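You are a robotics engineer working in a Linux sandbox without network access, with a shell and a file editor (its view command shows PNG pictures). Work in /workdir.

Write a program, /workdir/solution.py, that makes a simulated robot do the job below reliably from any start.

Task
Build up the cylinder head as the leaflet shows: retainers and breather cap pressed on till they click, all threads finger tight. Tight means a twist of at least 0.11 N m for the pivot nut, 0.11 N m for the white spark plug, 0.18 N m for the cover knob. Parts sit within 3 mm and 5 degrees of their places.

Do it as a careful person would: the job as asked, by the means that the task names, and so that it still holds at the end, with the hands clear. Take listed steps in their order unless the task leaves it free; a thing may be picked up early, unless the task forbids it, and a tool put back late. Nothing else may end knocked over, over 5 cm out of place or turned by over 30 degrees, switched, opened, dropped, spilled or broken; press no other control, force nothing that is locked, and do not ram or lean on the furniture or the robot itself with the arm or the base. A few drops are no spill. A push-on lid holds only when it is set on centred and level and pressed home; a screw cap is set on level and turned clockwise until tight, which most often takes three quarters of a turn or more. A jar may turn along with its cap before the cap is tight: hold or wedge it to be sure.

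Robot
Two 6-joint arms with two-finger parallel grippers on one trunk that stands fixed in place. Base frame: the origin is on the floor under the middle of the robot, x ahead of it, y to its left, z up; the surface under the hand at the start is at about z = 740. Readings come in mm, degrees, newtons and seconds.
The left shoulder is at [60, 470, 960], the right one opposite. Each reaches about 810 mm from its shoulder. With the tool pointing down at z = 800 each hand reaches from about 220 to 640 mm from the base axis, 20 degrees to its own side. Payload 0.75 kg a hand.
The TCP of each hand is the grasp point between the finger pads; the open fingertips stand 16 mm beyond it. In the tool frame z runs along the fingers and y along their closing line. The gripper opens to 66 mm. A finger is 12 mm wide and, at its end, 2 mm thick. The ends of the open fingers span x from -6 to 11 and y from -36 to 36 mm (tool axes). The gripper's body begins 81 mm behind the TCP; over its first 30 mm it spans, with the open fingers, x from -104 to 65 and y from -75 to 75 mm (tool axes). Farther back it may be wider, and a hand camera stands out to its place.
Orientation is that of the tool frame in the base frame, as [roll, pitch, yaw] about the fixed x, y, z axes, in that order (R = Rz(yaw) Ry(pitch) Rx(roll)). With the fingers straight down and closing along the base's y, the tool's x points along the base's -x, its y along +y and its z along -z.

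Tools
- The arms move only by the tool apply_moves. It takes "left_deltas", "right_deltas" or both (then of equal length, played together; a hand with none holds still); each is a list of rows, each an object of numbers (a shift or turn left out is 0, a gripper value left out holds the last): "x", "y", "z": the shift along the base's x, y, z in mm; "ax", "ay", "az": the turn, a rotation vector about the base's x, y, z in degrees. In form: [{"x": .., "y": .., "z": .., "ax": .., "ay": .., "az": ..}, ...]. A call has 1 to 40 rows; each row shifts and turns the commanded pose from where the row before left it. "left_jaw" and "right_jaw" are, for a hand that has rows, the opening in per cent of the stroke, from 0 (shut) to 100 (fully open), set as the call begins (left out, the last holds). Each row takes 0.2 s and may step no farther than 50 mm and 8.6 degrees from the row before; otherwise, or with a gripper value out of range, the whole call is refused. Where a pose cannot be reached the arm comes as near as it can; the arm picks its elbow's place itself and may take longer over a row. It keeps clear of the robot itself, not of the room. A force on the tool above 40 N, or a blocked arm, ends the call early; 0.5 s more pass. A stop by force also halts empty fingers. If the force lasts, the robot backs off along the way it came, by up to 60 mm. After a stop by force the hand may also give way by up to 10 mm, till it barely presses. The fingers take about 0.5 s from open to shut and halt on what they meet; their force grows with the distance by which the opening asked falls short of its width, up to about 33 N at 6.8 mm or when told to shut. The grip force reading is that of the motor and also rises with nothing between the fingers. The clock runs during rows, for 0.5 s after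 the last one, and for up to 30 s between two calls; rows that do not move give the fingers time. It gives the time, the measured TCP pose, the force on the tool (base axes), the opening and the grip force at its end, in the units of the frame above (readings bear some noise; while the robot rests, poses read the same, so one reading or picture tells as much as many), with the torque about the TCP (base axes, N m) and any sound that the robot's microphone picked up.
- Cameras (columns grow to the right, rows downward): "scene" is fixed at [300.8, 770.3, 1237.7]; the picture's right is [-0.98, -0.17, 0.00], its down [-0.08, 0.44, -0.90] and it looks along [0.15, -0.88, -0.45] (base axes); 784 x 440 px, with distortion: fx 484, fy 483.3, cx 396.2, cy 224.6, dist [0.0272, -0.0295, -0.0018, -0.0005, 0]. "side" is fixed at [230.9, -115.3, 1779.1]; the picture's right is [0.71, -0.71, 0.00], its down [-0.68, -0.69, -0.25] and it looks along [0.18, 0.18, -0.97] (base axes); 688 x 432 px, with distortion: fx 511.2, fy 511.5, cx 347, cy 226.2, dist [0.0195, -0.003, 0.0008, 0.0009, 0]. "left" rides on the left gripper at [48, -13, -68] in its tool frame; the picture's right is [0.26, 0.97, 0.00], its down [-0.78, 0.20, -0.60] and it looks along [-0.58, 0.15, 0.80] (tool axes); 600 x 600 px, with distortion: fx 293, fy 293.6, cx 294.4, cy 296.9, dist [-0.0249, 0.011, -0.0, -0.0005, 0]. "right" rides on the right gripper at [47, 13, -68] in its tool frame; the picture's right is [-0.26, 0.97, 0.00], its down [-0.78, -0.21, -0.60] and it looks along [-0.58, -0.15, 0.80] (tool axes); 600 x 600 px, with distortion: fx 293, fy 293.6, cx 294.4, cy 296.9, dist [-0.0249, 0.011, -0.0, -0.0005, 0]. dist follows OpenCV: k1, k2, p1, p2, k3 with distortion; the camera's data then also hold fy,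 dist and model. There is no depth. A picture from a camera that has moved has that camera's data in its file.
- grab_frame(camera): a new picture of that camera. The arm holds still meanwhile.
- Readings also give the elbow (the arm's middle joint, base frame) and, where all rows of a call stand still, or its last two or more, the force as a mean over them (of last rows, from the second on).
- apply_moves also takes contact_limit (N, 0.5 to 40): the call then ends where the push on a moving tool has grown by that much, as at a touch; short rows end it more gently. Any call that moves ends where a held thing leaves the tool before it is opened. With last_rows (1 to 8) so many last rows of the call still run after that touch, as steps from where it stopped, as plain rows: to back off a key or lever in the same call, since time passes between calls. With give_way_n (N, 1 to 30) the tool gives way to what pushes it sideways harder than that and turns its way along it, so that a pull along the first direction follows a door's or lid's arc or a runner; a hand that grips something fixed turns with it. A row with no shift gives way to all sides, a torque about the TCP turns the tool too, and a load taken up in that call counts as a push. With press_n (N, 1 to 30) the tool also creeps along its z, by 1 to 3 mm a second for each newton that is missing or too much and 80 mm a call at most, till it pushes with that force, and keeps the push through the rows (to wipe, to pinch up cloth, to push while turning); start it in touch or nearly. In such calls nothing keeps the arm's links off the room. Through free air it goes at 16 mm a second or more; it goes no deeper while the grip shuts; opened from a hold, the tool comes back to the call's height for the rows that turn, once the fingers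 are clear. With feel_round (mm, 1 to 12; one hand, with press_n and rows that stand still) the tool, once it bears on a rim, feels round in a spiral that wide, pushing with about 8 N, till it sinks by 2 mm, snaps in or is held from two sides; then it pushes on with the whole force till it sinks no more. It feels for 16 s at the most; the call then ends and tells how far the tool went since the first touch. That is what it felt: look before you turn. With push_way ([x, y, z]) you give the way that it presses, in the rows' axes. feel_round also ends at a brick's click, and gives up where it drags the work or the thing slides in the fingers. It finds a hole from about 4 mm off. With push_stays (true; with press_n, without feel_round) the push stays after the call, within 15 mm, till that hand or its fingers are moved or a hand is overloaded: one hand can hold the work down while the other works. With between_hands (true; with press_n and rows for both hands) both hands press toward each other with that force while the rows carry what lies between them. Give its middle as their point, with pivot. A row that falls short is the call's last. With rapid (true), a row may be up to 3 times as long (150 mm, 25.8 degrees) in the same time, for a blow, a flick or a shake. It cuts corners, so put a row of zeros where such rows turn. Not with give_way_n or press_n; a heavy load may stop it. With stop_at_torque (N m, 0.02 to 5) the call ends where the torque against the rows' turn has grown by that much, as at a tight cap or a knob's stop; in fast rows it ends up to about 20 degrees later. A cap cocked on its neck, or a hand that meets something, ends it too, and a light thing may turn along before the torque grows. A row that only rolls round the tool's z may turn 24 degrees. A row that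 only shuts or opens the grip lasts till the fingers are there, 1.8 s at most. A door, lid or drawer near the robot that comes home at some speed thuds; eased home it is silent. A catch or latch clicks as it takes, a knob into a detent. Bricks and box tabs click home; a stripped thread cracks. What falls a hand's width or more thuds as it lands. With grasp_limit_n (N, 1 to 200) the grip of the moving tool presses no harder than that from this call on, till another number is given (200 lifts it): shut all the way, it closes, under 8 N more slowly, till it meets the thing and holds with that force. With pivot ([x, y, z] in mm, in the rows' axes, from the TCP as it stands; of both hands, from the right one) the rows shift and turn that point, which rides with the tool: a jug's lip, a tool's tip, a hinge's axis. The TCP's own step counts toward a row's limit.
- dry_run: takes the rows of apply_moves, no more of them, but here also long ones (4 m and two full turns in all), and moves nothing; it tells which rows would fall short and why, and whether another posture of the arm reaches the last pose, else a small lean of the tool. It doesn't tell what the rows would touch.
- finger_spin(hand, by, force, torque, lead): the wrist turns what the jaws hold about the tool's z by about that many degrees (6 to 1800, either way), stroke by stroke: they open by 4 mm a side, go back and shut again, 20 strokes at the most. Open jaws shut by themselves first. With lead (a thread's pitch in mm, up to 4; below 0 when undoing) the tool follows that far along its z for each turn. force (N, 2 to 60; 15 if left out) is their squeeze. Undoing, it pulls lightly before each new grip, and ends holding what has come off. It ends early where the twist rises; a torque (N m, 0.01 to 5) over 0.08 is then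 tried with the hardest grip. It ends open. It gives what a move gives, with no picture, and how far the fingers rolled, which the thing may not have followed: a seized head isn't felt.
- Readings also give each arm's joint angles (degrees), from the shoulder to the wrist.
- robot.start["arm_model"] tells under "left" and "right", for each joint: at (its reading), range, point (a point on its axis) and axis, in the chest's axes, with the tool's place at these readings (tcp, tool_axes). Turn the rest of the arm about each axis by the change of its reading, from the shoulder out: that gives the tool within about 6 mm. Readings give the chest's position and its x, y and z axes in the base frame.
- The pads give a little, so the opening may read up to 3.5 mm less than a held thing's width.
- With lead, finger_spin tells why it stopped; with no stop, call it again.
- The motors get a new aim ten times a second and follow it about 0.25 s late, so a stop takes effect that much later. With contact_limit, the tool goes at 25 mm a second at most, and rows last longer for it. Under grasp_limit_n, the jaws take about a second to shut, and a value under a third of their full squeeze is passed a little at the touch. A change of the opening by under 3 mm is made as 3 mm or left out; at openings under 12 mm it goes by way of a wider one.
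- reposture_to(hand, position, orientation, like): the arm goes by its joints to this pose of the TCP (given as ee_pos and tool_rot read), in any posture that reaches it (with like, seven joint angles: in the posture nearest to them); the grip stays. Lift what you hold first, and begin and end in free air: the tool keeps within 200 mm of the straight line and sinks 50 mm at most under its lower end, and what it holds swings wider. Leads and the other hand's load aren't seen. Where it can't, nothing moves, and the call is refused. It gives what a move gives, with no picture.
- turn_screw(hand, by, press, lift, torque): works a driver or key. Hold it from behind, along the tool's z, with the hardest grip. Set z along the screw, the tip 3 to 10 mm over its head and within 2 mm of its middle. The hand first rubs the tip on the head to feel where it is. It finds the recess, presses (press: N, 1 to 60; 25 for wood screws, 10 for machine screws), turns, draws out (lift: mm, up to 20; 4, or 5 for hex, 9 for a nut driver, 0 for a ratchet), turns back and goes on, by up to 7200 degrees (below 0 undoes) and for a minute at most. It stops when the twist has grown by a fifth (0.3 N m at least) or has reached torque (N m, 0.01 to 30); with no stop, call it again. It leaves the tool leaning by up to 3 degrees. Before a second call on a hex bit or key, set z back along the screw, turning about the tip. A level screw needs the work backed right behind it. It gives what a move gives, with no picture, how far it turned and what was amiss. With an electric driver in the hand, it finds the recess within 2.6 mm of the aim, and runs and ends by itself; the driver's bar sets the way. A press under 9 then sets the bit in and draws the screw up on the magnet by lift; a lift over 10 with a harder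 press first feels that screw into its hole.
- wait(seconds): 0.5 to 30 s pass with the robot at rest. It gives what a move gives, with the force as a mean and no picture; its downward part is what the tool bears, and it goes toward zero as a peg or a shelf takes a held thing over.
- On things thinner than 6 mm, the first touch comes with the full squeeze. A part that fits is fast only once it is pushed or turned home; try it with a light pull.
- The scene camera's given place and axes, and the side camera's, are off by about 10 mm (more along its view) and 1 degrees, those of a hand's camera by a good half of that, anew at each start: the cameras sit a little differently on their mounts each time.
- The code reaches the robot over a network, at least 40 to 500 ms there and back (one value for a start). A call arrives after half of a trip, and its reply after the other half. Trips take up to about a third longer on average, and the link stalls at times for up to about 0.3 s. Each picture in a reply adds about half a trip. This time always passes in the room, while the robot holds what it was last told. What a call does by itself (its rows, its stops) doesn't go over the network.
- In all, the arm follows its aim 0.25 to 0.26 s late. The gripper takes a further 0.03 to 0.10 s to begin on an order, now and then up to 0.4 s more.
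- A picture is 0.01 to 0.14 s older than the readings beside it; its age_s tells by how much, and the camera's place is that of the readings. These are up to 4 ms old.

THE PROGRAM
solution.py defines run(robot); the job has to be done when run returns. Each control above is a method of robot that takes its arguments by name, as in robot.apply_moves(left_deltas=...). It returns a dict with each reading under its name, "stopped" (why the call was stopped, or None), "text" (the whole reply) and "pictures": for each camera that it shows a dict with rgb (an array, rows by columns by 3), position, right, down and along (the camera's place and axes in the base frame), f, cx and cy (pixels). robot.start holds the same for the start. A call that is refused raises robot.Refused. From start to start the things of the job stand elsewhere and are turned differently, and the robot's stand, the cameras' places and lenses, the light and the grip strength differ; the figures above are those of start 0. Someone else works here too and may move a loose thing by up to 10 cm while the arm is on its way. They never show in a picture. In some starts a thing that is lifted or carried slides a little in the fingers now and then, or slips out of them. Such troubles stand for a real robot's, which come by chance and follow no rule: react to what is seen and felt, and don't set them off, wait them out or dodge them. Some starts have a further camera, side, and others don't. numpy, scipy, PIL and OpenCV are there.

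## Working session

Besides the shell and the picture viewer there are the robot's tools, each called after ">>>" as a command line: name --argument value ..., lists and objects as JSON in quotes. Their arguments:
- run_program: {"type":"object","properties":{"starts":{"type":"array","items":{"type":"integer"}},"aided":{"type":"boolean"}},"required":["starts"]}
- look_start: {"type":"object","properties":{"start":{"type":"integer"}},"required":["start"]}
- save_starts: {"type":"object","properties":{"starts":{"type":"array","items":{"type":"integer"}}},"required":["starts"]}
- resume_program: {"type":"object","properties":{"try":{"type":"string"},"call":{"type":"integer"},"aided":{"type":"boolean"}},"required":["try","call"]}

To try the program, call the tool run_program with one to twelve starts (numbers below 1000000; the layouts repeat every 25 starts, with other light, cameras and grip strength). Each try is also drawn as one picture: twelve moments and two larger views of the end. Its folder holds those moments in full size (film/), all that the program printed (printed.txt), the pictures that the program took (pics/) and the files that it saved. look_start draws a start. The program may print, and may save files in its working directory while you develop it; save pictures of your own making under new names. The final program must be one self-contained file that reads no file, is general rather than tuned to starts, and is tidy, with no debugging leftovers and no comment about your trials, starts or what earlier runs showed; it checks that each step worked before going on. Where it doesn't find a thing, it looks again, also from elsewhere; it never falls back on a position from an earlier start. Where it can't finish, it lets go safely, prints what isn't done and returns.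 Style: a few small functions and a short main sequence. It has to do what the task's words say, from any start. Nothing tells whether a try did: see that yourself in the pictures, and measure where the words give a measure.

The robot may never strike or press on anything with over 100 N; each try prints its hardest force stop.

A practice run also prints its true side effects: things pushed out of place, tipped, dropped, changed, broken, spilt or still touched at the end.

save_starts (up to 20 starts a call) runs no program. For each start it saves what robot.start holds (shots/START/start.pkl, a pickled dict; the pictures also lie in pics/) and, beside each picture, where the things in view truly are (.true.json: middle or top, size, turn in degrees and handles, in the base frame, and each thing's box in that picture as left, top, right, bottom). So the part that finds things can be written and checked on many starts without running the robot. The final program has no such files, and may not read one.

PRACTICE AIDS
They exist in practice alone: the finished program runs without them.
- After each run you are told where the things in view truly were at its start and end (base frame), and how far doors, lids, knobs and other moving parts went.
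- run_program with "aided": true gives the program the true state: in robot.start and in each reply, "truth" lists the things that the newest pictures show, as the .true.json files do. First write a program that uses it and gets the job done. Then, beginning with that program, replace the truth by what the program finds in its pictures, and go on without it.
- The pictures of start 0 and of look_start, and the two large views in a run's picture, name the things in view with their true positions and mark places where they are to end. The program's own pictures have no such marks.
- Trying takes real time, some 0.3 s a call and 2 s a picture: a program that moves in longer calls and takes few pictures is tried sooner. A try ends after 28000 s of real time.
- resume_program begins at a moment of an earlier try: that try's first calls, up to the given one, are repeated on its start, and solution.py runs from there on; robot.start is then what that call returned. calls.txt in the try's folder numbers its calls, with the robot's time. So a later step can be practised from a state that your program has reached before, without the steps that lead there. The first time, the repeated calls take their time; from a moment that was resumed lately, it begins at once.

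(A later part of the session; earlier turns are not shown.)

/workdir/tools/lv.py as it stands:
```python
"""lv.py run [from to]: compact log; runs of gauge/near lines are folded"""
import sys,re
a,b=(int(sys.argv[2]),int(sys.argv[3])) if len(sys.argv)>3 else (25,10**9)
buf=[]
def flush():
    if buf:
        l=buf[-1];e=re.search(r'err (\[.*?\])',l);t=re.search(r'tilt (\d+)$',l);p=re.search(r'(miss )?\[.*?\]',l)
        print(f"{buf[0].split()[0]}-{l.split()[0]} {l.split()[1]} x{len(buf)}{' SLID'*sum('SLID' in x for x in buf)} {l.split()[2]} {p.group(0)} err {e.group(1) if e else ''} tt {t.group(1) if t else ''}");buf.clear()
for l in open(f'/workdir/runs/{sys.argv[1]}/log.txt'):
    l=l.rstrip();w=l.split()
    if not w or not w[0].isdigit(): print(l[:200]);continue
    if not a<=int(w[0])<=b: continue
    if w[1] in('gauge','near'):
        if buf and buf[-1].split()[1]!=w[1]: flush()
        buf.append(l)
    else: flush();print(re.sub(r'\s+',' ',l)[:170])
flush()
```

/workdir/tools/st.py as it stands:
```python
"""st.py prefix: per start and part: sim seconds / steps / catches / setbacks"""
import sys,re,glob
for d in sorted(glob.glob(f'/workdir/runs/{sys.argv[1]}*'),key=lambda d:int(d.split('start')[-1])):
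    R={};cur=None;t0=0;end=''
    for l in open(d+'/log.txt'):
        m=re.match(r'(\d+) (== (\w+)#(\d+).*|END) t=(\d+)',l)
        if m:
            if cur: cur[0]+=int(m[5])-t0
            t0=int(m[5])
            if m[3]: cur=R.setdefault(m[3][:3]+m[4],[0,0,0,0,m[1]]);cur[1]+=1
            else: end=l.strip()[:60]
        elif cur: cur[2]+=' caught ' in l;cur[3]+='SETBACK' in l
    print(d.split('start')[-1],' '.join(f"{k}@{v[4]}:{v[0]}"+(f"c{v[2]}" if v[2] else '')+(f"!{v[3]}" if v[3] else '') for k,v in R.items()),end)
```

>>> run_program --starts '[101,103,106,107,110,112,113,114,117,118]' --aided true

```text
start 101: the program ran to its end; ended at 2112 s after 1373 calls; force stops 0; side effects: none; picture: runs/027_start101/film.png
truly, at the start (base frame, mm): valve spring middle [342.0, -79.0, 761.0], turned -61.0 degrees; push rod middle [535.0, 0.0, 797.0], turned -90.0 degrees; rocker arm middle [480.0, 33.0, 757.0], turned -19.0 degrees; valve spring middle [383.0, 8.0, 761.0], turned 124.0 degrees; push rod middle [535.0, 50.0, 797.0], turned -90.0 degrees; rocker arm middle [574.0, -28.0, 757.0], turned -156.0 degrees; cork gasket middle [380.0, -315.0, 760.0], turned -90.0 degrees; rocker cover middle [503.0, -463.0, 783.0], turned 162.0 degrees; spring retainer middle [348.0, -178.0, 754.0], turned -79.0 degrees; pivot nut middle [416.0, 175.0, 757.0], turned -73.0 degrees; spring retainer middle [472.0, -38.0, 754.0], turned 139.0 degrees; pivot nut middle [360.0, 220.0, 750.0], turned -87.0 degrees; white spark plug middle [514.0, -264.0, 761.0], turned -52.0 degrees; cover knob middle [581.0, -227.0, 755.0], turned -4.0 degrees; breather cap middle [454.0, -262.0, 759.0], turned -102.0 degrees; cylinder head middle [455.0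, -150.0, 824.0], turned -90.0 degrees
truly, at the end (base frame, mm): valve spring middle [423.0, -189.0, 857.0], turned -70.0 degrees; push rod middle [470.0, -151.0, 835.0], turned -114.0 degrees; rocker arm middle [448.0, -150.0, 885.0], turned -93.0 degrees; valve spring middle [424.0, -149.0, 857.0], turned 68.0 degrees; rocker arm middle [447.0, -190.0, 885.0], turned -91.0 degrees; cork gasket middle [445.0, -170.0, 850.0], turned 88.0 degrees; rocker cover middle [445.0, -170.0, 885.0], turned -92.0 degrees; spring retainer middle [424.0, -149.0, 872.0], turned -90.0 degrees; pivot nut middle [446.0, -150.0, 895.0], turned -39.0 degrees; spring retainer middle [422.0, -189.0, 872.0], turned 87.0 degrees; pivot nut middle [444.0, -190.0, 895.0], turned -151.0 degrees; white spark plug middle [373.0, -167.0, 870.0], turned 30.0 degrees; cover knob middle [445.0, -170.0, 898.0], turned 176.0 degrees; breather cap middle [473.0, -171.0, 920.0], turned -170.0 degrees; cylinder head middle [427.0, -169.0, 824.0], turned -92.0 degrees; engine job board middle [397.0, -169.0, 760.0], turned -91.0 degrees
not done []

start 103: the program ran to its end; ended at 2341 s after 1276 calls; force stops 0; side effects: none; picture: runs/027_start103/film.png
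truly, at the start (base frame, mm): valve spring middle [290.0, 207.0, 761.0], turned 69.0 degrees; push rod middle [485.0, 250.0, 797.0], turned -90.0 degrees; rocker arm middle [533.0, 294.0, 756.0], turned -118.0 degrees; valve spring middle [275.0, 22.0, 761.0], turned -178.0 degrees; push rod middle [485.0, 300.0, 797.0], turned -90.0 degrees; rocker arm middle [371.0, 252.0, 757.0], turned -163.0 degrees; cork gasket middle [330.0, -65.0, 760.0], turned -90.0 degrees; rocker cover middle [338.0, -186.0, 783.0], turned 1.0 degrees; spring retainer middle [258.0, 97.0, 754.0], turned 1.0 degrees; pivot nut middle [375.0, 358.0, 757.0], turned 20.0 degrees; spring retainer middle [452.0, 244.0, 754.0], turned -170.0 degrees; pivot nut middle [462.0, 412.0, 757.0], turned 70.0 degrees; white spark plug middle [541.0, -4.0, 751.0], turned -5.0 degrees; cover knob middle [536.0, -147.0, 753.0], turned -127.0 degrees; breather cap middle [553.0, 64.0, 749.0], turned -3.0 degrees; cylinder head middle [405.0, 100.0, 824.0], turned -90.0 degrees
truly, at the end (base frame, mm): valve spring middle [372.0, 146.0, 857.0], turned 134.0 degrees; push rod middle [418.0, 147.0, 835.0], turned -36.0 degrees; rocker arm middle [397.0, 107.0, 885.0], turned -88.0 degrees; valve spring middle [373.0, 106.0, 857.0], turned -141.0 degrees; push rod middle [419.0, 107.0, 835.0], turned -122.0 degrees; rocker arm middle [396.0, 147.0, 885.0], turned -86.0 degrees; cork gasket middle [394.0, 127.0, 850.0], turned 92.0 degrees; rocker cover middle [317.0, -162.0, 783.0], turned 2.0 degrees; spring retainer middle [373.0, 106.0, 872.0], turned 3.0 degrees; pivot nut middle [394.0, 147.0, 895.0], turned -32.0 degrees; spring retainer middle [372.0, 146.0, 872.0], turned 173.0 degrees; pivot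 nut middle [395.0, 107.0, 895.0], turned 12.0 degrees; white spark plug middle [323.0, 125.0, 870.0], turned 94.0 degrees; cover knob middle [527.0, -134.0, 754.0], turned 123.0 degrees; breather cap middle [553.0, 64.0, 749.0], turned -3.0 degrees; cylinder head middle [377.0, 126.0, 824.0], turned -88.0 degrees
late

start 106: the program ran to its end; ended at 1869 s after 1279 calls; force stops 0; side effects: none; picture: runs/027_start106/film.png
truly, at the start (base frame, mm): valve spring middle [308.0, -74.0, 761.0], turned -48.0 degrees; push rod middle [535.0, 0.0, 797.0], turned -90.0 degrees; rocker arm middle [302.0, -129.0, 757.0], turned 38.0 degrees; valve spring middle [302.0, -197.0, 761.0], turned 3.0 degrees; push rod middle [535.0, 50.0, 797.0], turned -90.0 degrees; rocker arm middle [492.0, 2.0, 757.0], turned 178.0 degrees; cork gasket middle [380.0, -315.0, 760.0], turned -90.0 degrees; rocker cover middle [432.0, -504.0, 783.0], turned 125.0 degrees; spring retainer middle [380.0, -10.0, 754.0], turned -123.0 degrees; pivot nut middle [444.0, 152.0, 757.0], turned 34.0 degrees; spring retainer middle [585.0, -57.0, 750.0], turned -154.0 degrees; pivot nut middle [347.0, 173.0, 757.0], turned 26.0 degrees; white spark plug middle [594.0, -272.0, 753.0], turned -91.0 degrees; cover knob middle [577.0, -362.0, 753.0], turned -145.0 degrees; breather cap middle [612.0, -194.0, 749.0], turned 111.0 degrees; cylinder head middle [455.0, -150.0, 824.0], turned -90.0 degrees
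truly, at the end (base frame, mm): valve spring middle [423.0, -189.0, 857.0], turned -62.0 degrees; push rod middle [471.0, -152.0, 835.0], turned -135.0 degrees; rocker arm middle [447.0, -191.0, 885.0], turned -92.0 degrees; valve spring middle [425.0, -150.0, 857.0], turned -34.0 degrees; push rod middle [469.0, -192.0, 835.0], turned 2.0 degrees; rocker arm middle [449.0, -150.0, 885.0], turned -93.0 degrees; cork gasket middle [446.0, -170.0, 850.0], turned -93.0 degrees; rocker cover middle [445.0, -170.0, 885.0], turned -93.0 degrees; spring retainer middle [423.0, -190.0, 872.0], turned -165.0 degrees; pivot nut middle [447.0, -151.0, 895.0], turned -24.0 degrees; spring retainer middle [425.0, -150.0, 872.0], turned 132.0 degrees; white spark plug middle [374.0, -168.0, 870.0], turned -17.0 degrees; cover knob middle [446.0, -171.0, 898.0], turned 93.0 degrees; breather cap middle [473.0, -171.0, 920.0], turned 85.0 degrees; cylinder head middle [428.0, -170.0, 824.0], turned -92.0 degrees; engine job board middle [397.0, -169.0, 760.0], turned -92.0 degrees
not done []

start 107: the program ran to its end; ended at 2259 s after 1537 calls; force stops 0; side effects: rocker spring0 on the floor; rocker gasket is still touched; picture: runs/027_start107/film.png
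truly, at the start (base frame, mm): valve spring middle [294.0, -28.0, 761.0], turned 38.0 degrees; push rod middle [535.0, 50.0, 797.0], turned -90.0 degrees; rocker arm middle [493.0, 75.0, 757.0], turned 168.0 degrees; valve spring middle [447.0, 46.0, 761.0], turned -151.0 degrees; push rod middle [535.0, 100.0, 797.0], turned -90.0 degrees; rocker arm middle [289.0, 103.0, 757.0], turned -167.0 degrees; cork gasket middle [380.0, -265.0, 760.0], turned -90.0 degrees; rocker cover middle [549.0, -433.0, 782.0], turned -178.0 degrees; spring retainer middle [400.0, 24.0, 754.0], turned 31.0 degrees; pivot nut middle [356.0, 198.0, 757.0], turned -72.0 degrees; spring retainer middle [433.0, 93.0, 754.0], turned -66.0 degrees; pivot nut middle [370.0, 257.0, 757.0], turned 8.0 degrees; white spark plug middle [534.0, -215.0, 761.0], turned 77.0 degrees; cover knob middle [628.0, -143.0, 749.0], turned -146.0 degrees; breather cap middle [603.0, -240.0, 749.0], turned -64.0 degrees; cylinder head middle [455.0, -100.0, 824.0], turned -90.0 degrees
truly, at the end (base frame, mm): valve spring middle [94.0, -373.0, 11.0], turned 173.0 degrees; push rod middle [501.0, -76.0, 835.0], turned -30.0 degrees; rocker arm middle [479.0, -75.0, 885.0], turned -90.0 degrees; valve spring middle [455.0, -115.0, 857.0], turned -178.0 degrees; push rod middle [501.0, -116.0, 835.0], turned -33.0 degrees; rocker arm middle [479.0, -115.0, 885.0], turned -92.0 degrees; cork gasket middle [480.0, -94.0, 864.0], turned -90.0 degrees; rocker cover middle [552.0, -432.0, 782.0], turned -179.0 degrees; spring retainer middle [455.0, -75.0, 872.0], turned 34.0 degrees; pivot nut middle [477.0, -75.0, 895.0], turned -174.0 degrees; spring retainer middle [455.0, -115.0, 872.0], turned -98.0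 degrees; pivot nut middle [477.0, -115.0, 895.0], turned 71.0 degrees; white spark plug middle [405.0, -95.0, 870.0], turned 165.0 degrees; cover knob middle [628.0, -143.0, 749.0], turned -146.0 degrees; breather cap middle [603.0, -240.0, 749.0], turned -64.0 degrees; cylinder head middle [459.0, -95.0, 824.0], turned -90.0 degrees
late

start 110: the program ran to its end; ended at 2569 s after 1592 calls; force stops 0; side effects: rocker head is still touched; rocker gasket is still touched; picture: runs/027_start110/film.png
truly, at the start (base frame, mm): valve spring middle [348.0, 126.0, 761.0], turned -17.0 degrees; push rod middle [535.0, 100.0, 797.0], turned -90.0 degrees; rocker arm middle [322.0, -48.0, 757.0], turned -141.0 degrees; valve spring middle [574.0, 94.0, 761.0], turned 75.0 degrees; push rod middle [535.0, 150.0, 797.0], turned -90.0 degrees; rocker arm middle [447.0, 169.0, 757.0], turned -149.0 degrees; cork gasket middle [380.0, -215.0, 760.0], turned -90.0 degrees; rocker cover middle [431.0, -381.0, 783.0], turned 127.0 degrees; spring retainer middle [455.0, 82.0, 754.0], turned 50.0 degrees; pivot nut middle [303.0, 291.0, 757.0], turned -61.0 degrees; spring retainer middle [308.0, -139.0, 754.0], turned 18.0 degrees; pivot nut middle [345.0, 240.0, 757.0], turned 163.0 degrees; white spark plug middle [696.0, -319.0, 750.0], turned 59.0 degrees; cover knob middle [635.0, -28.0, 749.0], turned -165.0 degrees; breather cap middle [457.0, -184.0, 759.0], turned -96.0 degrees; cylinder head middle [455.0, -50.0, 824.0], turned -90.0 degrees
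truly, at the end (base frame, mm): valve spring middle [451.0, -31.0, 857.0], turned -94.0 degrees; push rod middle [497.0, -31.0, 835.0], turned -112.0 degrees; rocker arm middle [475.0, -31.0, 885.0], turned -90.0 degrees; valve spring middle [451.0, -71.0, 857.0], turned 25.0 degrees; push rod middle [497.0, -71.0, 835.0], turned -47.0 degrees; rocker arm middle [475.0, -71.0, 885.0], turned -90.0 degrees; cork gasket middle [475.0, -51.0, 865.0], turned -90.0 degrees; rocker cover middle [431.0, -381.0, 783.0], turned 127.0 degrees; spring retainer middle [451.0, -71.0, 872.0], turned 84.0 degrees; pivot nut middle [473.0, -31.0, 895.0], turned -4.0 degrees; spring retainer middle [451.0, -31.0, 872.0], turned -60.0 degrees; pivot nut middle [473.0, -71.0, 895.0], turned -166.0 degrees; white spark plug middle [401.0, -51.0, 870.0], turned -148.0 degrees; cover knob middle [636.0, -28.0, 749.0], turned -165.0 degrees; breather cap middle [457.0, -184.0, 760.0], turned -96.0 degrees; cylinder head middle [455.0, -51.0, 824.0], turned -90.0 degrees
late

start 112: the program ran to its end; ended at 1619 s after 1274 calls; force stops 0; side effects: none; picture: runs/027_start112/film.png
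truly, at the start (base frame, mm): valve spring middle [326.0, -32.0, 761.0], turned -94.0 degrees; push rod middle [535.0, 0.0, 797.0], turned -90.0 degrees; rocker arm middle [459.0, 0.0, 757.0], turned -90.0 degrees; valve spring middle [330.0, 50.0, 761.0], turned -90.0 degrees; push rod middle [535.0, 50.0, 797.0], turned -90.0 degrees; rocker arm middle [473.0, 48.0, 757.0], turned -84.0 degrees; cork gasket middle [380.0, -315.0, 760.0], turned -90.0 degrees; rocker cover middle [575.0, -450.0, 783.0], turned 33.0 degrees; spring retainer middle [331.0, -192.0, 754.0], turned 111.0 degrees; pivot nut middle [488.0, 124.0, 757.0], turned -161.0 degrees; spring retainer middle [393.0, -19.0, 754.0], turned -163.0 degrees; pivot nut middle [304.0, 153.0, 757.0], turned -18.0 degrees; white spark plug middle [579.0, -330.0, 761.0], turned 165.0 degrees; cover knob middle [632.0, -127.0, 749.0], turned 154.0 degrees; breather cap middle [576.0, -292.0, 759.0], turned 36.0 degrees; cylinder head middle [455.0, -150.0, 824.0], turned -90.0 degrees
truly, at the end (base frame, mm): valve spring middle [450.0, -131.0, 857.0], turned -109.0 degrees; push rod middle [496.0, -131.0, 835.0], turned -132.0 degrees; rocker arm middle [474.0, -171.0, 885.0], turned -91.0 degrees; valve spring middle [450.0, -170.0, 857.0], turned -120.0 degrees; push rod middle [495.0, -171.0, 835.0], turned -32.0 degrees; rocker arm middle [473.0, -131.0, 885.0], turned -91.0 degrees; cork gasket middle [472.0, -150.0, 850.0], turned 90.0 degrees; rocker cover middle [472.0, -150.0, 885.0], turned -90.0 degrees; spring retainer middle [450.0, -171.0, 872.0], turned 94.0 degrees; pivot nut middle [472.0, -131.0, 895.0], turned -113.0 degrees; spring retainer middle [450.0, -131.0, 872.0], turned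 -156.0 degrees; pivot nut middle [472.0, -171.0, 895.0], turned -34.0 degrees; white spark plug middle [400.0, -151.0, 870.0], turned 30.0 degrees; cover knob middle [472.0, -151.0, 898.0], turned 156.0 degrees; breather cap middle [500.0, -150.0, 920.0], turned -3.0 degrees; cylinder head middle [454.0, -151.0, 824.0], turned -90.0 degrees
not done []

start 113: the program ran to its end; ended at 2359 s after 1293 calls; force stops 0; side effects: rocker knob is still touched; picture: runs/027_start113/film.png
truly, at the start (base frame, mm): valve spring middle [301.0, 190.0, 761.0], turned -31.0 degrees; push rod middle [535.0, 200.0, 797.0], turned -90.0 degrees; rocker arm middle [319.0, 79.0, 757.0], turned -129.0 degrees; valve spring middle [481.0, 214.0, 761.0], turned -46.0 degrees; push rod middle [535.0, 250.0, 797.0], turned -90.0 degrees; rocker arm middle [459.0, 250.0, 757.0], turned -90.0 degrees; cork gasket middle [380.0, -115.0, 760.0], turned -90.0 degrees; rocker cover middle [393.0, -263.0, 783.0], turned 140.0 degrees; spring retainer middle [572.0, 192.0, 754.0], turned -140.0 degrees; pivot nut middle [353.0, 367.0, 757.0], turned -179.0 degrees; spring retainer middle [412.0, 206.0, 754.0], turned -126.0 degrees; pivot nut middle [419.0, 442.0, 747.0], turned -144.0 degrees; white spark plug middle [607.0, -124.0, 750.0], turned -27.0 degrees; cover knob middle [620.0, 83.0, 749.0], turned -6.0 degrees; breather cap middle [480.0, -165.0, 759.0], turned 167.0 degrees; cylinder head middle [455.0, 50.0, 824.0], turned -90.0 degrees
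truly, at the end (base frame, mm): valve spring middle [448.0, 35.0, 857.0], turned -144.0 degrees; push rod middle [494.0, 74.0, 835.0], turned -111.0 degrees; rocker arm middle [471.0, 74.0, 885.0], turned -93.0 degrees; valve spring middle [448.0, 75.0, 857.0], turned -58.0 degrees; push rod middle [494.0, 34.0, 835.0], turned -120.0 degrees; rocker arm middle [472.0, 34.0, 885.0], turned -88.0 degrees; cork gasket middle [470.0, 54.0, 850.0], turned -90.0 degrees; rocker cover middle [470.0, 54.0, 885.0], turned -90.0 degrees; spring retainer middle [448.0, 34.0, 872.0], turned -136.0 degrees; pivot nut middle [470.0, 74.0, 895.0], turned 97.0 degrees; spring retainer middle [448.0, 74.0, 872.0], turned -143.0 degrees; pivot nut middle [470.0, 34.0, 895.0], turned 48.0 degrees; white spark plug middle [398.0, 55.0, 870.0], turned -47.0 degrees; cover knob middle [623.0, 84.0, 782.0], turned -18.0 degrees; breather cap middle [475.0, -162.0, 760.0], turned -143.0 degrees; engine leaflet middle [748.0, 87.0, 873.0], turned -85.0 degrees
late

start 114: the program ran to its end; ended at 2001 s after 1814 calls; force stops 0; side effects: none; picture: runs/027_start114/film.png
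truly, at the start (base frame, mm): valve spring middle [323.0, -18.0, 761.0], turned -160.0 degrees; push rod middle [535.0, 0.0, 797.0], turned -90.0 degrees; rocker arm middle [481.0, -9.0, 757.0], turned -52.0 degrees; valve spring middle [417.0, -42.0, 761.0], turned -145.0 degrees; push rod middle [535.0, 50.0, 797.0], turned -90.0 degrees; rocker arm middle [459.0, 50.0, 757.0], turned -90.0 degrees; cork gasket middle [380.0, -315.0, 760.0], turned -90.0 degrees; rocker cover middle [548.0, -473.0, 783.0], turned -138.0 degrees; spring retainer middle [553.0, -41.0, 754.0], turned 38.0 degrees; pivot nut middle [296.0, 121.0, 757.0], turned 34.0 degrees; spring retainer middle [321.0, -185.0, 754.0], turned -138.0 degrees; pivot nut middle [427.0, 183.0, 757.0], turned -85.0 degrees; white spark plug middle [610.0, -222.0, 750.0], turned -143.0 degrees; cover knob middle [569.0, -306.0, 759.0], turned -152.0 degrees; breather cap middle [501.0, -323.0, 759.0], turned -171.0 degrees; cylinder head middle [455.0, -150.0, 824.0], turned -90.0 degrees
truly, at the end (base frame, mm): valve spring middle [421.0, -189.0, 857.0], turned -147.0 degrees; push rod middle [469.0, -152.0, 835.0], turned -112.0 degrees; rocker arm middle [447.0, -152.0, 885.0], turned -95.0 degrees; valve spring middle [423.0, -150.0, 857.0], turned -90.0 degrees; push rod middle [466.0, -192.0, 835.0], turned 5.0 degrees; rocker arm middle [444.0, -191.0, 885.0], turned -93.0 degrees; cork gasket middle [444.0, -171.0, 850.0], turned -94.0 degrees; rocker cover middle [444.0, -171.0, 885.0], turned -94.0 degrees; spring retainer middle [423.0, -150.0, 872.0], turned 127.0 degrees; pivot nut middle [443.0, -191.0, 895.0], turned 79.0 degrees; spring retainer middle [421.0, -190.0, 872.0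], turned -166.0 degrees; white spark plug middle [372.0, -167.0, 870.0], turned -168.0 degrees; cover knob middle [444.0, -171.0, 904.0], turned -85.0 degrees; breather cap middle [463.0, -345.0, 760.0], turned -174.0 degrees; cylinder head middle [426.0, -170.0, 824.0], turned -94.0 degrees; engine job board middle [395.0, -168.0, 760.0], turned -93.0 degrees
late

start 117: the program ran to its end; ended at 2089 s after 1563 calls; force stops 0; side effects: none; picture: runs/027_start117/film.png
truly, at the start (base frame, mm): valve spring middle [317.0, 266.0, 761.0], turned 71.0 degrees; push rod middle [485.0, 250.0, 797.0], turned -90.0 degrees; rocker arm middle [382.0, 233.0, 757.0], turned 158.0 degrees; valve spring middle [554.0, 256.0, 749.0], turned -88.0 degrees; push rod middle [485.0, 300.0, 797.0], turned -90.0 degrees; rocker arm middle [536.0, 311.0, 755.0], turned 58.0 degrees; cork gasket middle [330.0, -65.0, 760.0], turned -90.0 degrees; rocker cover middle [324.0, -201.0, 783.0], turned -24.0 degrees; spring retainer middle [338.0, 215.0, 754.0], turned 174.0 degrees; pivot nut middle [446.0, 386.0, 757.0], turned -108.0 degrees; spring retainer middle [510.0, 191.0, 754.0], turned 73.0 degrees; pivot nut middle [498.0, 376.0, 757.0], turned -77.0 degrees; white spark plug middle [523.0, -50.0, 761.0], turned -179.0 degrees; cover knob middle [417.0, -82.0, 765.0], turned -110.0 degrees; breather cap middle [548.0, -14.0, 749.0], turned -12.0 degrees; cylinder head middle [405.0, 100.0, 824.0], turned -90.0 degrees
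truly, at the end (base frame, mm): valve spring middle [375.0, 146.0, 857.0], turned 110.0 degrees; push rod middle [421.0, 147.0, 835.0], turned -101.0 degrees; rocker arm middle [399.0, 146.0, 885.0], turned -90.0 degrees; valve spring middle [376.0, 105.0, 857.0], turned -96.0 degrees; push rod middle [422.0, 107.0, 835.0], turned -111.0 degrees; rocker arm middle [400.0, 106.0, 885.0], turned -89.0 degrees; cork gasket middle [342.0, 27.0, 769.0], turned -83.0 degrees; rocker cover middle [305.0, -177.0, 783.0], turned -23.0 degrees; spring retainer middle [376.0, 106.0, 872.0], turned -85.0 degrees; pivot nut middle [397.0, 146.0, 895.0], turned -155.0 degrees; spring retainer middle [375.0, 146.0, 872.0], turned 78.0 degrees; white spark plug middle [326.0, 124.0, 870.0], turned 92.0 degrees; cover knob middle [395.0, -56.0, 765.0], turned -56.0 degrees; breather cap middle [548.0, -14.0, 749.0], turned -12.0 degrees; cylinder head middle [380.0, 126.0, 824.0], turned -88.0 degrees; engine job board middle [348.0, 125.0, 760.0], turned -89.0 degrees
late

start 118: the program ran to its end; ended at 1869 s after 1124 calls; force stops 3, the hardest at 40 N; side effects: none; picture: runs/027_start118/film.png
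truly, at the start (base frame, mm): valve spring middle [356.0, 159.0, 761.0], turned -161.0 degrees; push rod middle [535.0, 150.0, 797.0], turned -90.0 degrees; rocker arm middle [382.0, 211.0, 757.0], turned 135.0 degrees; valve spring middle [410.0, 110.0, 761.0], turned -21.0 degrees; push rod middle [535.0, 200.0, 797.0], turned -90.0 degrees; rocker arm middle [599.0, 192.0, 749.0], turned -84.0 degrees; cork gasket middle [380.0, -165.0, 760.0], turned -90.0 degrees; rocker cover middle [405.0, -346.0, 783.0], turned 174.0 degrees; spring retainer middle [289.0, 15.0, 754.0], turned 50.0 degrees; pivot nut middle [429.0, 352.0, 757.0], turned -164.0 degrees; spring retainer middle [584.0, 108.0, 750.0], turned -71.0 degrees; pivot nut middle [495.0, 246.0, 757.0], turned 148.0 degrees; white spark plug middle [497.0, -218.0, 761.0], turned 156.0 degrees; cover knob middle [564.0, 24.0, 760.0], turned -30.0 degrees; breather cap middle [572.0, -183.0, 759.0], turned 150.0 degrees; cylinder head middle [455.0, 0.0, 824.0], turned -90.0 degrees
truly, at the end (base frame, mm): valve spring middle [271.0, 91.0, 761.0], turned -156.0 degrees; push rod middle [514.0, 127.0, 797.0], turned -91.0 degrees; rocker arm middle [363.0, 193.0, 757.0], turned 133.0 degrees; valve spring middle [427.0, -1.0, 857.0], turned -109.0 degrees; push rod middle [515.0, 176.0, 797.0], turned -92.0 degrees; rocker arm middle [599.0, 192.0, 749.0], turned -84.0 degrees; cork gasket middle [348.0, -182.0, 760.0], turned -92.0 degrees; rocker cover middle [367.0, -364.0, 783.0], turned 172.0 degrees; spring retainer middle [427.0, -1.0, 872.0], turned 83.0 degrees; pivot nut middle [416.0, 333.0, 757.0], turned -166.0 degrees; spring retainer middle [425.0, -41.0, 859.0], turned -130.0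 degrees; pivot nut middle [478.0, 224.0, 757.0], turned 146.0 degrees; white spark plug middle [462.0, -240.0, 761.0], turned 154.0 degrees; cover knob middle [562.0, 18.0, 754.0], turned -67.0 degrees; breather cap middle [539.0, -207.0, 760.0], turned 148.0 degrees; cylinder head middle [430.0, -21.0, 824.0], turned -93.0 degrees
not done ['retainer', 'rod', 'rod', 'arm', 'arm', 'nut', 'nut', 'plug', 'gasket', 'cover', 'knob', 'cap']
```

```bash
cd /workdir; pkill -f tools/mem.sh
sort -k2 -n v/mem.txt | tail -2; awk 'NR%15==0' v/mem.txt | tr '\n' ';'; echo; python3 tools/st.py 027; for d in runs/027*; do grep "==" $d/log.txt | tail -1; done
```

```text
07:30:39 3007 977 7.14
07:30:59 3325 659 9.09
07:31:39 2704 1280 11.12;07:36:40 2114 1869 6.23;07:41:40 2318 1665 1.64;07:46:41 2372 1612 1.57;07:51:41 2508 1476 1.09;07:56:41 2452 1531 1.10;08:01:41 2429 1554 0.59;08:06:42 2511 1472 0.66;08:11:42 2609 1375 0.75;08:16:42 2549 1435 1.90;08:21:43 2722 1262 0.61;08:26:43 2735 1249 0.83;08:31:43 2709 1274 1.08;08:36:43 2275 1709 0.75;08:41:44 2058 1926 0.79;08:46:44 2013 1970 0.63;08:51:44 1898 2085 0.97;08:56:45 706 3278 0.17;09:01:45 400 3584 0.09;
101 spr0@57:86 spr1@111:49 ret2@151:76c2 ret3@211:71 rod4@252:101!1 rod5@347:62 arm6@399:93!1 arm7@462:55 nut8@500:312!2 nut9@624:219 plu10@725:146 gas11@806:278c14!2 cov12@1127:48 kno13@1164:318!3 cap14@1324:72 1373 END t=2112 real=4768 not done: []
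103 spr0@58:180c2 spr1@174:109c1 ret2@247:84 ret3@289:152!7 rod4@380:65 rod5@430:97c1 arm6@505:55 arm7@535:57 nut8@569:204 nut9@646:207 plu10@721:173 gas11@795:739c15!11 
106 spr0@57:80 spr1@100:47 ret2@143:76c2 ret3@202:55 rod4@249:45 rod5@297:52 arm6@338:47 arm7@375:43 nut8@402:221!2 nut9@512:205 plu10@601:153!1 gas11@673:302c14!8 cov12@1009:53 kno13@1053:315c2!3 cap14@1242:55 1279 END t=1869 real=4068 not done: []
107 spr0@24:78 spr1@63:193!6 ret2@198:72 ret3@251:63 rod4@295:52 rod5@337:72!1 arm6@395:115!1 arm7@470:71 nut8@523:284c1 nut9@674:292 plu10@791:384!9 gas11@987:411c21!6 
110 spr0@24:96c2 spr1@99:66 ret2@151:66 ret3@200:65 rod4@245:55 rod5@296:74 arm6@353:51 arm7@387:77 nut8@438:388 nut9@658:356 plu10@911:1018!14 gas11@1306:117c14!2 
112 spr0@24:78 spr1@81:53 ret2@134:54 ret3@175:54 rod4@221:43 rod5@267:70c1 arm6@337:52 arm7@378:40 nut8@408:171 nut9@491:173 plu10@575:143 gas11@658:243c14!2 cov12@968:46 kno13@1005:291c4!2 cap14@1226:67 1274 END t=1619 real=3822 not done: []
113 spr0@24:198c2 spr1@158:367c5!2 ret2@440:90 ret3@487:78 rod4@536:65c1 rod5@587:67 arm6@627:54 arm7@655:58 nut8@686:269 nut9@805:525!1 plu10@1036:247 gas11@1147:77 cov12@1201:168!1 kno13@1279:0 
114 spr0@57:117c2 spr1@167:87c1 ret2@271:105!2 ret3@352:72c2 rod4@439:151c4!1 rod5@634:105c3 arm6@765:41 arm7@795:43 nut8@828:178 nut9@921:255!1 plu10@1030:120 gas11@1088:251c15!2 cov12@1396:48c1 kno13@1436:280c14!3 
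117 spr0@60:112c2 spr1@159:613c18!7 ret2@881:75 ret3@936:68 rod4@978:32 rod5@1013:78c2 arm6@1102:47 arm7@1133:44 nut8@1163:210 nut9@1247:186 plu10@1319:193!1 gas11@1416:197!5 
118 spr0@24:274c3!1 spr1@200:223c2!2 ret2@342:97c1 ret3@405:1221c14!15 1121 END t=1869 real=3857 not done: ['retainer', 'rod', 'rod
1363 == cap#14 placed=True t=2090 real=4726 cpu=373
1232 == gasket#11 placed=False t=2273 real=5043 cpu=434
1269 == cap#14 placed=True t=1847 real=4028 cpu=354
1390 == gasket#11 placed=False t=2133 real=4631 cpu=370
1461 == gasket#11 placed=False t=2475 real=5058 cpu=551
1262 == cap#14 placed=True t=1596 real=3784 cpu=300
1279 == knob#13 placed=False t=2318 real=5096 cpu=315
1788 == knob#13 placed=False t=1974 real=5095 cpu=425
1528 == gasket#11 placed=False t=1985 real=4983 cpu=462
1094 == retainer#3 placed=False t=1820 real=3748 cpu=368
```

```bash
cd /workdir; awk '$1>=658 && $1<=700' runs/027_start112/log.txt | cut -c1-190; python3 tools/lv.py 027_start112 700 1274 | grep -v "lower\|gauge" | cut -c1-150
```

```text
658  tight [-54.1  -0.   80.7] tilt 0.2 yaw 121 0.84 True |true [-54.   0. 120.] err [ 0.  -0.1 -0.7] yaw 120 tilt 0
658 == gasket#11 placed=False t=972 real=2060 cpu=181
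658  plan gasket right cost 20 lean -9 w 9 gap 24.983987204259062 final True tilt 9
660  confirm [ -74.9 -165.7    8. ] tilt 0.0 yaw -0 0.52 |true [ -75. -164.   10.] err [ 0.1 -1.7  0. ] yaw 0 tilt 0
662   near 0.78 miss [-0.2 -1.7 -0.1] |true [ -75. -164.   10.] err [ 0.2 -0.9  0. ] yaw 0 tilt 0
664   near 0.68 miss [ 1.4  0.3 -1.3] |true [ -75. -164.   10.] err [ 0.5 -0.6  0. ] yaw 0 tilt 0
667   gauge 0.66/1  [ -75.4 -167.    46.4] tilt 2.6 yaw 1 dhold [-0. -0.  0.] [0. 0. 0.] gap 9.6 |true [ -75. -166.   50.] err [-0.3 -1.  -1.6] yaw 1 tilt 1
667 == gasket#11 placed=False t=990 real=2087 cpu=185
668   watch left [-12.7 210.   97.7]
671   gauge 0.82/2  [ 18.9  -3.1 178.5] tilt 6.7 yaw 180 dhold [ 0.  0. -0.] [0. 0. 0.] gap 9.6 |true [ 18.  -3. 180.] err [1.1 0.  0.5] yaw -180 tilt 7
674   gauge 0.80/2  [ 18.9  -3.2 161.1] tilt 5.6 yaw 180 dhold [0. 0. 0.] [0. 0. 0.] gap 9.6 |true [ 18.  -3. 162.] err [ 1.  -0.1  1.1] yaw -180 tilt 6
677   gauge 0.84/2  [ 17.5   0.  160.8] tilt 5.5 yaw -180 dhold [-0.  0.  0.] [0. 0. 0.] gap 9.6 |true [ 17.   1. 162.] err [ 0.7 -0.9  0.8] yaw -180 tilt 5
680   gauge 0.84/2  [ 17.5  -1.6 116.3] tilt 5.7 yaw -179 dhold [0. 0. 0.] [0. 0. 0.] gap 9.6 |true [ 17.   0. 118.] err [ 0.6 -1.5  0.3] yaw -180 tilt 6
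683   gauge 0.88/2  [ 17.5  -0.4 115.8] tilt 5.1 yaw 179 dhold [0. 0. 0.] [0. 0. 0.] gap 9.6 |true [ 17.   1. 118.] err [ 0.6 -1.3 -0.2] yaw 179 tilt 5
686   gauge 0.86/2  [ 18.1  -0.5 116.1] tilt 5.1 yaw -180 dhold [-0.  0.  0.] [0. 0. 0.] gap 9.6 |true [ 18.   1. 118.] err [ 0.3 -1.4  0.1] yaw -180 tilt 5
689   gauge 0.86/2  [ 19.1   0.8 110.6] tilt 5.2 yaw -180 dhold [-0.  0.  0.] [0. 0. 0.] gap 9.6 |true [ 19.   2. 113.] err [ 0.2 -1.1 -0.4] yaw -180 tilt 5
689   lower 0.5 0 7.44
689   caught [-20.2 -36.8 121.2] roll -91.8 F [-7.0, -7.1, 6.4] T [0.12, -0.27, -0.05] gap 9.6   [ 19.1   0.8 110.6]
692   gauge 0.85/2  [ 19.7   1.8 113.6] tilt 5.1 yaw -179 dhold [-0.  0.  0.] [0. 0. 0.] gap 9.6 |true [ 19.   3. 116.] err [ 0.9 -1.1 -0.4] yaw -179 tilt 5
695   gauge 0.87/2  [ 19.8  -0.8 114.9] tilt 5.3 yaw 180 dhold [ 0. -0.  0.] [0. 0. 0.] gap 9.6 |true [ 19.   0. 117.] err [ 0.9 -0.6 -0.1] yaw -180 tilt 6
698   gauge 0.88/2  [ 18.   -0.4 114.9] tilt 5.9 yaw -180 dhold [-0.  0.  0.] [0. 0. 0.] gap 9.6 |true [ 17.   1. 117.] err [ 1.1 -1.2 -0.1] yaw -180 tilt 6
701 caught [-20.9 -36.1 122.6] roll -91.1 F [-0.5, -0.3, 5.1] T [-0.08, 0.06, -0.03] gap 9.6 [ 18.8 1.3 111.6]
725 caught [-22.3 -38.1 117.3] roll -92.2 F [5.7, 2.6, 7.5] T [-0.01, -0.33, -0.19] gap 9.6 [ 17.8 -0.5 107.1]
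737 caught [-19.5 -37.2 121.5] roll -92.3 F [-6.1, -4.5, 7.3] T [0.19, -0.16, 0.01] gap 9.6 [ 20.1 0.3 110.7]
749 caught [-21.6 -34.6 123.6] roll -92.7 F [-0.5, -0.2, 5.3] T [-0.02, 0.07, 0.05] gap 9.6 [ 18.1 2.7 113.3]
758 caught [-22.3 -35.6 121.8] roll -92.5 F [-1.3, -1.1, 3.9] T [-0.08, 0.03, -0.03] gap 9.6 [ 17.5 1.9 110.4]
770 caught [-24.3 -39.9 117.8] roll -94.0 F [4.2, 5.1, 1.7] T [0.04, -0.12, -0.08] gap 9.6 [ 14.6 -1.6 108.9]
773 !! SETBACK gasket the gasket does not go in F [1.1, 2.1, -3.8] T [0.09, -0.09, -0.05] gap 9.6
775 == gasket#11 placed=False t=1062 real=2347 cpu=200
781 watch left [-59. 169.6 148.9]
799 caught [-21.5 -36.5 111.7] roll -93.5 F [-4.0, -3.2, 9.5] T [0.02, 0.11, 0.05] gap 9.6 [ 19. 1.6 115.7]
817 caught [-23.4 -39.6 111.5] roll -94.5 F [5.0, 5.0, 10.0] T [-0.11, 0.04, -0.04] gap 9.6 [ 16.8 -1.1 115.7]
829 caught [-20.8 -37.1 111.8] roll -94.7 F [0.5, 1.0, 8.8] T [-0.11, 0.09, -0.03] gap 9.6 [ 19.8 1.2 115.7]
850 caught [-20.4 -37.6 111.9] roll -94.3 F [-3.5, -1.9, 8.4] T [-0.03, 0.12, -0.06] gap 9.6 [ 20.4 0.9 115.8]
874 caught [-23.4 -37.5 111.3] roll -94.5 F [6.1, 5.7, 5.8] T [-0.02, -0.01, -0.05] gap 9.6 [ 16.7 0.5 116.6]
889 caught [-21.4 -36.9 111.6] roll -95.5 F [-2.2, -1.1, 6.7] T [-0.07, 0.03, -0.01] gap 9.6 [ 18.6 1.5 116. ]
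907 caught [-23.6 -40.5 111.4] roll -95.7 F [2.2, 3.5, 7.4] T [0.13, -0.08, -0.07] gap 9.6 [ 16.4 -1.9 114.6]
910 !! SETBACK gasket the gasket does not go in F [-0.4, 0.5, -4.9] T [0.02, -0.06, -0.09] gap 9.6
911 == gasket#11 placed=False t=1149 real=2665 cpu=220
925 aside [-139.5 168.4 0. ] tilt 0.0 yaw 150 0.52 |true [-139. 166. 7.] err [-0.5 2.4 -5. ] yaw 150 tilt 1
925 == gasket#11 placed=False t=1173 real=2712 cpu=226
925 plan gasket right cost 29 lean 0 w 9 gap 21.0 final True tilt 0
928 confirm [-138.7 166.2 0. ] tilt 0.0 yaw -30 0.55 |true [-138. 166. 2.] err [-0.7 0.2 0. ] yaw 150 tilt 0
930-932 near x2 0.88 miss [-1.3 -0.8 -1.3] err [-1.1 -0.3 -0. ] tt 0
935 == gasket#11 placed=False t=1185 real=2735 cpu=231
936 watch left [-79.5 247.6 119.4]
968 inspect 0.96 True [18.1 -0.3 98. ] tilt 0.4 yaw -180 |true [ 17. 1. 100.] err [ 1.1 -1.3 -0. ] yaw -180 tilt 0
968 == cover#12 placed=False t=1215 real=2827 cpu=238
968 plan cover right cost 6 lean 9 w 35 gap 60.92043938695234 final True tilt 9
972 confirm [ 121.3 -301.4 0.5] tilt 0.5 yaw 123 0.45 |true [ 120. -299. 33.] err [ 1.1 -2.6 -0. ] yaw 123 tilt 0
974-976 near x2 0.86 miss [ 1.2 -0.4  0. ] err [ 1.6 -2.6 -0. ] tt 0
979 == cover#12 placed=False t=1234 real=2859 cpu=242
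980 watch left [-66.7 199.3 125.7]
1005 inspect 0.83 True [ 18.1 0. 101.9] tilt 0.2 yaw -0 |true [ 18. 0. 135.] err [ 0.3 0. -0.6] yaw 0 tilt 0
1005 == knob#13 placed=False t=1261 real=2928 cpu=250
1005 plan knob right cost 55 lean 117 w 5.2 gap 19.418452138886323 final False tilt 35
1008 confirm [164.7 -12.9 -7.7] tilt 78.6 yaw -113 0.38 |true [178. 24. -1.] err [ 1.1 -2.5 0.8] yaw -116 tilt 81
1010-1014 near x3 0.74 miss [-0.6 -0.1 -0.1] err [ 0.7 -1.7  0.8] tt 81
1017 == knob#13 placed=False t=1285 real=2959 cpu=256
1025 aside [-116.4 137.9 4.1] tilt 82.0 yaw 149 0.38 |true [-149. 159. 9.] err [ 0.4 -1.6 0.4] yaw -32 tilt 80
1025 == knob#13 placed=False t=1298 real=2985 cpu=258
1025 plan knob right cost 20 lean 72 w 26.0 gap 38.0 final True tilt 10
1027 confirm [-116.2 140.6 2.5] tilt 79.9 yaw -30 0.36 |true [-149. 159. 9.] err [0.3 0. 0.2] yaw -32 tilt 81
1029-1033 near x3 0.70 miss [-0.2  0.3 -0.5] err [ 1.5 -1.7  0.2] tt 81
1036 == knob#13 placed=False t=1310 real=3011 cpu=261
1037 watch left [-95.5 139.7 162. ]
1068 inspect 0.77 False [ 18.6 3.3 115.9] tilt 3.0 yaw 120 |true [ 17. 0. 154.] err [ 1.8 1.3 -0.1] yaw -71 tilt 0
1068 !! SETBACK knob the cover knob does not sit right F [2.4, 1.8, -4.1] T [-0.09, -0.14, -0.04] gap 31.7
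1070 == knob#13 placed=False t=1341 real=3095 cpu=267
1070 plan knob right cost 6 lean 0 w 26.0 gap 38.5 final True tilt 3
1073 confirm [ 18.7 2.7 115.9] tilt 3.0 yaw 120 0.36 |true [ 17. 0. 154.] err [ 1.6 0.7 -0.1] yaw -71 tilt 0
1075-1079 near x3 0.81 miss [ 0.1 -0.1 -0.4] err [ 1.8 -0.2 -0.1] tt 0
1082 == knob#13 placed=False t=1359 real=3128 cpu=270
1083 watch left [-141.1 218.7 201.4]
1107 caught [ 18.2 -0.7 187.2] roll -80.3 F [4.7, 3.4, 9.0] T [0.02, 0.18, 0.12] gap 25.6 [ 14.8 1.7 116.3]
1131 caught [ 18.1 -0.5 241.5] roll -80.7 F [0.0, 1.3, 4.3] T [-0.12, 0.14, -0.05] gap 25.6 [ 18.8 1.7 166.1]
1137 caught [ 18.3 -0.5 241.6] roll -81.3 F [1.3, 1.9, 3.9] T [-0.12, -0.03, -0.07] gap 25.6 [ 18.6 1.7 166.2]
1170 caught [ 18.5 -0.3 191. ] roll -78.0 F [8.5, 8.2, 10.5] T [-0.02, 0.09, 0.06] gap 25.6 [ 16.2 1.1 116.2]
1172 !! SETBACK knob stopped in row 4 (right hand): the held thing left the tool; the commanded pose is now the measured one F [-4.9, -3.9, -3.7] T [0
1173 == knob#13 placed=False t=1414 real=3351 cpu=280
1174 == knob#13 placed=False t=1415 real=3352 cpu=280
1181 inspect 0.89 True [ 18.2 0.6 114.9] tilt 0.4 yaw -0 |true [ 18. 0. 154.] err [ 0.1 0.3 -1.1] yaw -67 tilt 0
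1181 == knob#13 placed=True t=1435 real=3372 cpu=284
1181 stroke right 240 lean 0 [ 37.7 34.8 60.2 1.7 84.3 -81.5] [ 37.2 33.9 61.8 1.7 83.6 158. ]
1189 twist [ 17.7 -1.1 186.7] roll 157.5 F [-0.8, -1.7, -4.3] T [0.16, -0.1, 0.11] gap 25.6 None
1192 twist [ 18.9 1.6 184. ] roll 157.6 F [13.5, 10.9, 0.0] T [0.11, 0.24, 0.06] gap 25.9 None
1195 twist [ 18. -0.1 183.4] roll 157.7 F [13.9, 9.3, -0.1] T [0.14, 0.25, 0.1] gap 25.6 None
1198 twist [ 17.5 -0.6 182. ] roll 157.3 F [8.5, 7.0, 0.3] T [-0.01, -0.07, 0.11] gap 25.6 None
1201 twist [ 18.6 0.4 182.4] roll 157.8 F [12.5, 8.0, -0.1] T [0.04, 0.19, 0.1] gap 25.9 None
1204 twist [ 17.6 -0.6 181. ] roll 158.0 F [4.9, 1.5, 0.0] T [0.16, 0.0, 0.08] gap 25.6 None
1207 twist [ 17.8 -1. 180.6] roll 157.6 F [6.9, 4.5, -0.1] T [0.16, -0.03, 0.09] gap 25.6 None
1210 twist [ 17.3 -0.8 181.7] roll 158.1 F [4.6, 1.9, 0.0] T [0.19, 0.06, 0.09] gap 25.9 None
1213 twist [ 17.1 -1.3 179.5] roll 157.6 F [8.4, 5.5, -0.9] T [-0.07, -0.22, 0.09] gap 25.6 None
1217 twist [ 17.6 0.1 178.9] roll -40.9 F [-4.2, -3.0, -0.9] T [0.0, 0.09, -0.04] gap 25.6 3
1221 twist [ 17.2 -0.3 182.1] roll -77.6 F [-2.9, -3.5, 0.1] T [-0.09, 0.17, -0.07] gap 25.6 0
1223 snug [ 18.2 1.7 182.3] roll -37.5 F [-4.0, -3.1, -0.6] T [-0.03, -0.01, 0.42] gap 25.6 |true [ 18. 0. 148.] err [ 0.2 0. -0.1] yaw -108 tilt 0
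1226 tight [ 18.2 0.1 107.9] tilt 0.4 yaw -0 0.89 True |true [ 18. 0. 148.] err [ 0. -0.1 -2.1] yaw -114 tilt 0
1226 == cap#14 placed=False t=1552 real=3673 cpu=286
1226 plan cap right cost 35 lean -81 w 17.5 gap 24.51340253196409 final True tilt 17
1228 confirm [ 125.2 -126.6 8.6] tilt 88.7 yaw 41 0.59 |true [ 115. -133. 10.] err [ 1.2 -1.5 -1.1] yaw -139 tilt 90
1228 plan cap right cost 32 lean -72 w 17.5 gap 31.412851939684796 final True tilt 17
1230 confirm [ 125.2 -126.7 8.6] tilt 88.7 yaw 41 0.59 |true [ 115. -133. 10.] err [ 1.2 -1.6 -1.1] yaw -139 tilt 90
1232-1236 near x3 0.99 miss [ 0.5 -0.4  0.8] err [ 1.4 -1.5 -1.1] tt 90
1239 == cap#14 placed=False t=1572 real=3717 cpu=295
1240 watch left [-95.5 139.7 93.5]
1262 inspect 0.93 True [ 46. 0.6 158.9] tilt 2.1 yaw -58 |true [ 46. 1. 171.] err [ 0.2 -0.8 -0.1] yaw 88 tilt 0
1262 == cap#14 placed=True t=1596 real=3784 cpu=300
1271 press [ 48.6 -0.9 187.5] roll 66.4 F [6.7, 3.6, 15.5] T [-0.09, 0.08, -0.06] gap 0.0 snap 12
1274 END t=1619 real=3822 not done: []
```

```bash
cd /workdir; python3 tools/over.py 027_start112 420 1.6 3 688n 689n 724n 725n 798n 799n
```

```text
(no output)
```

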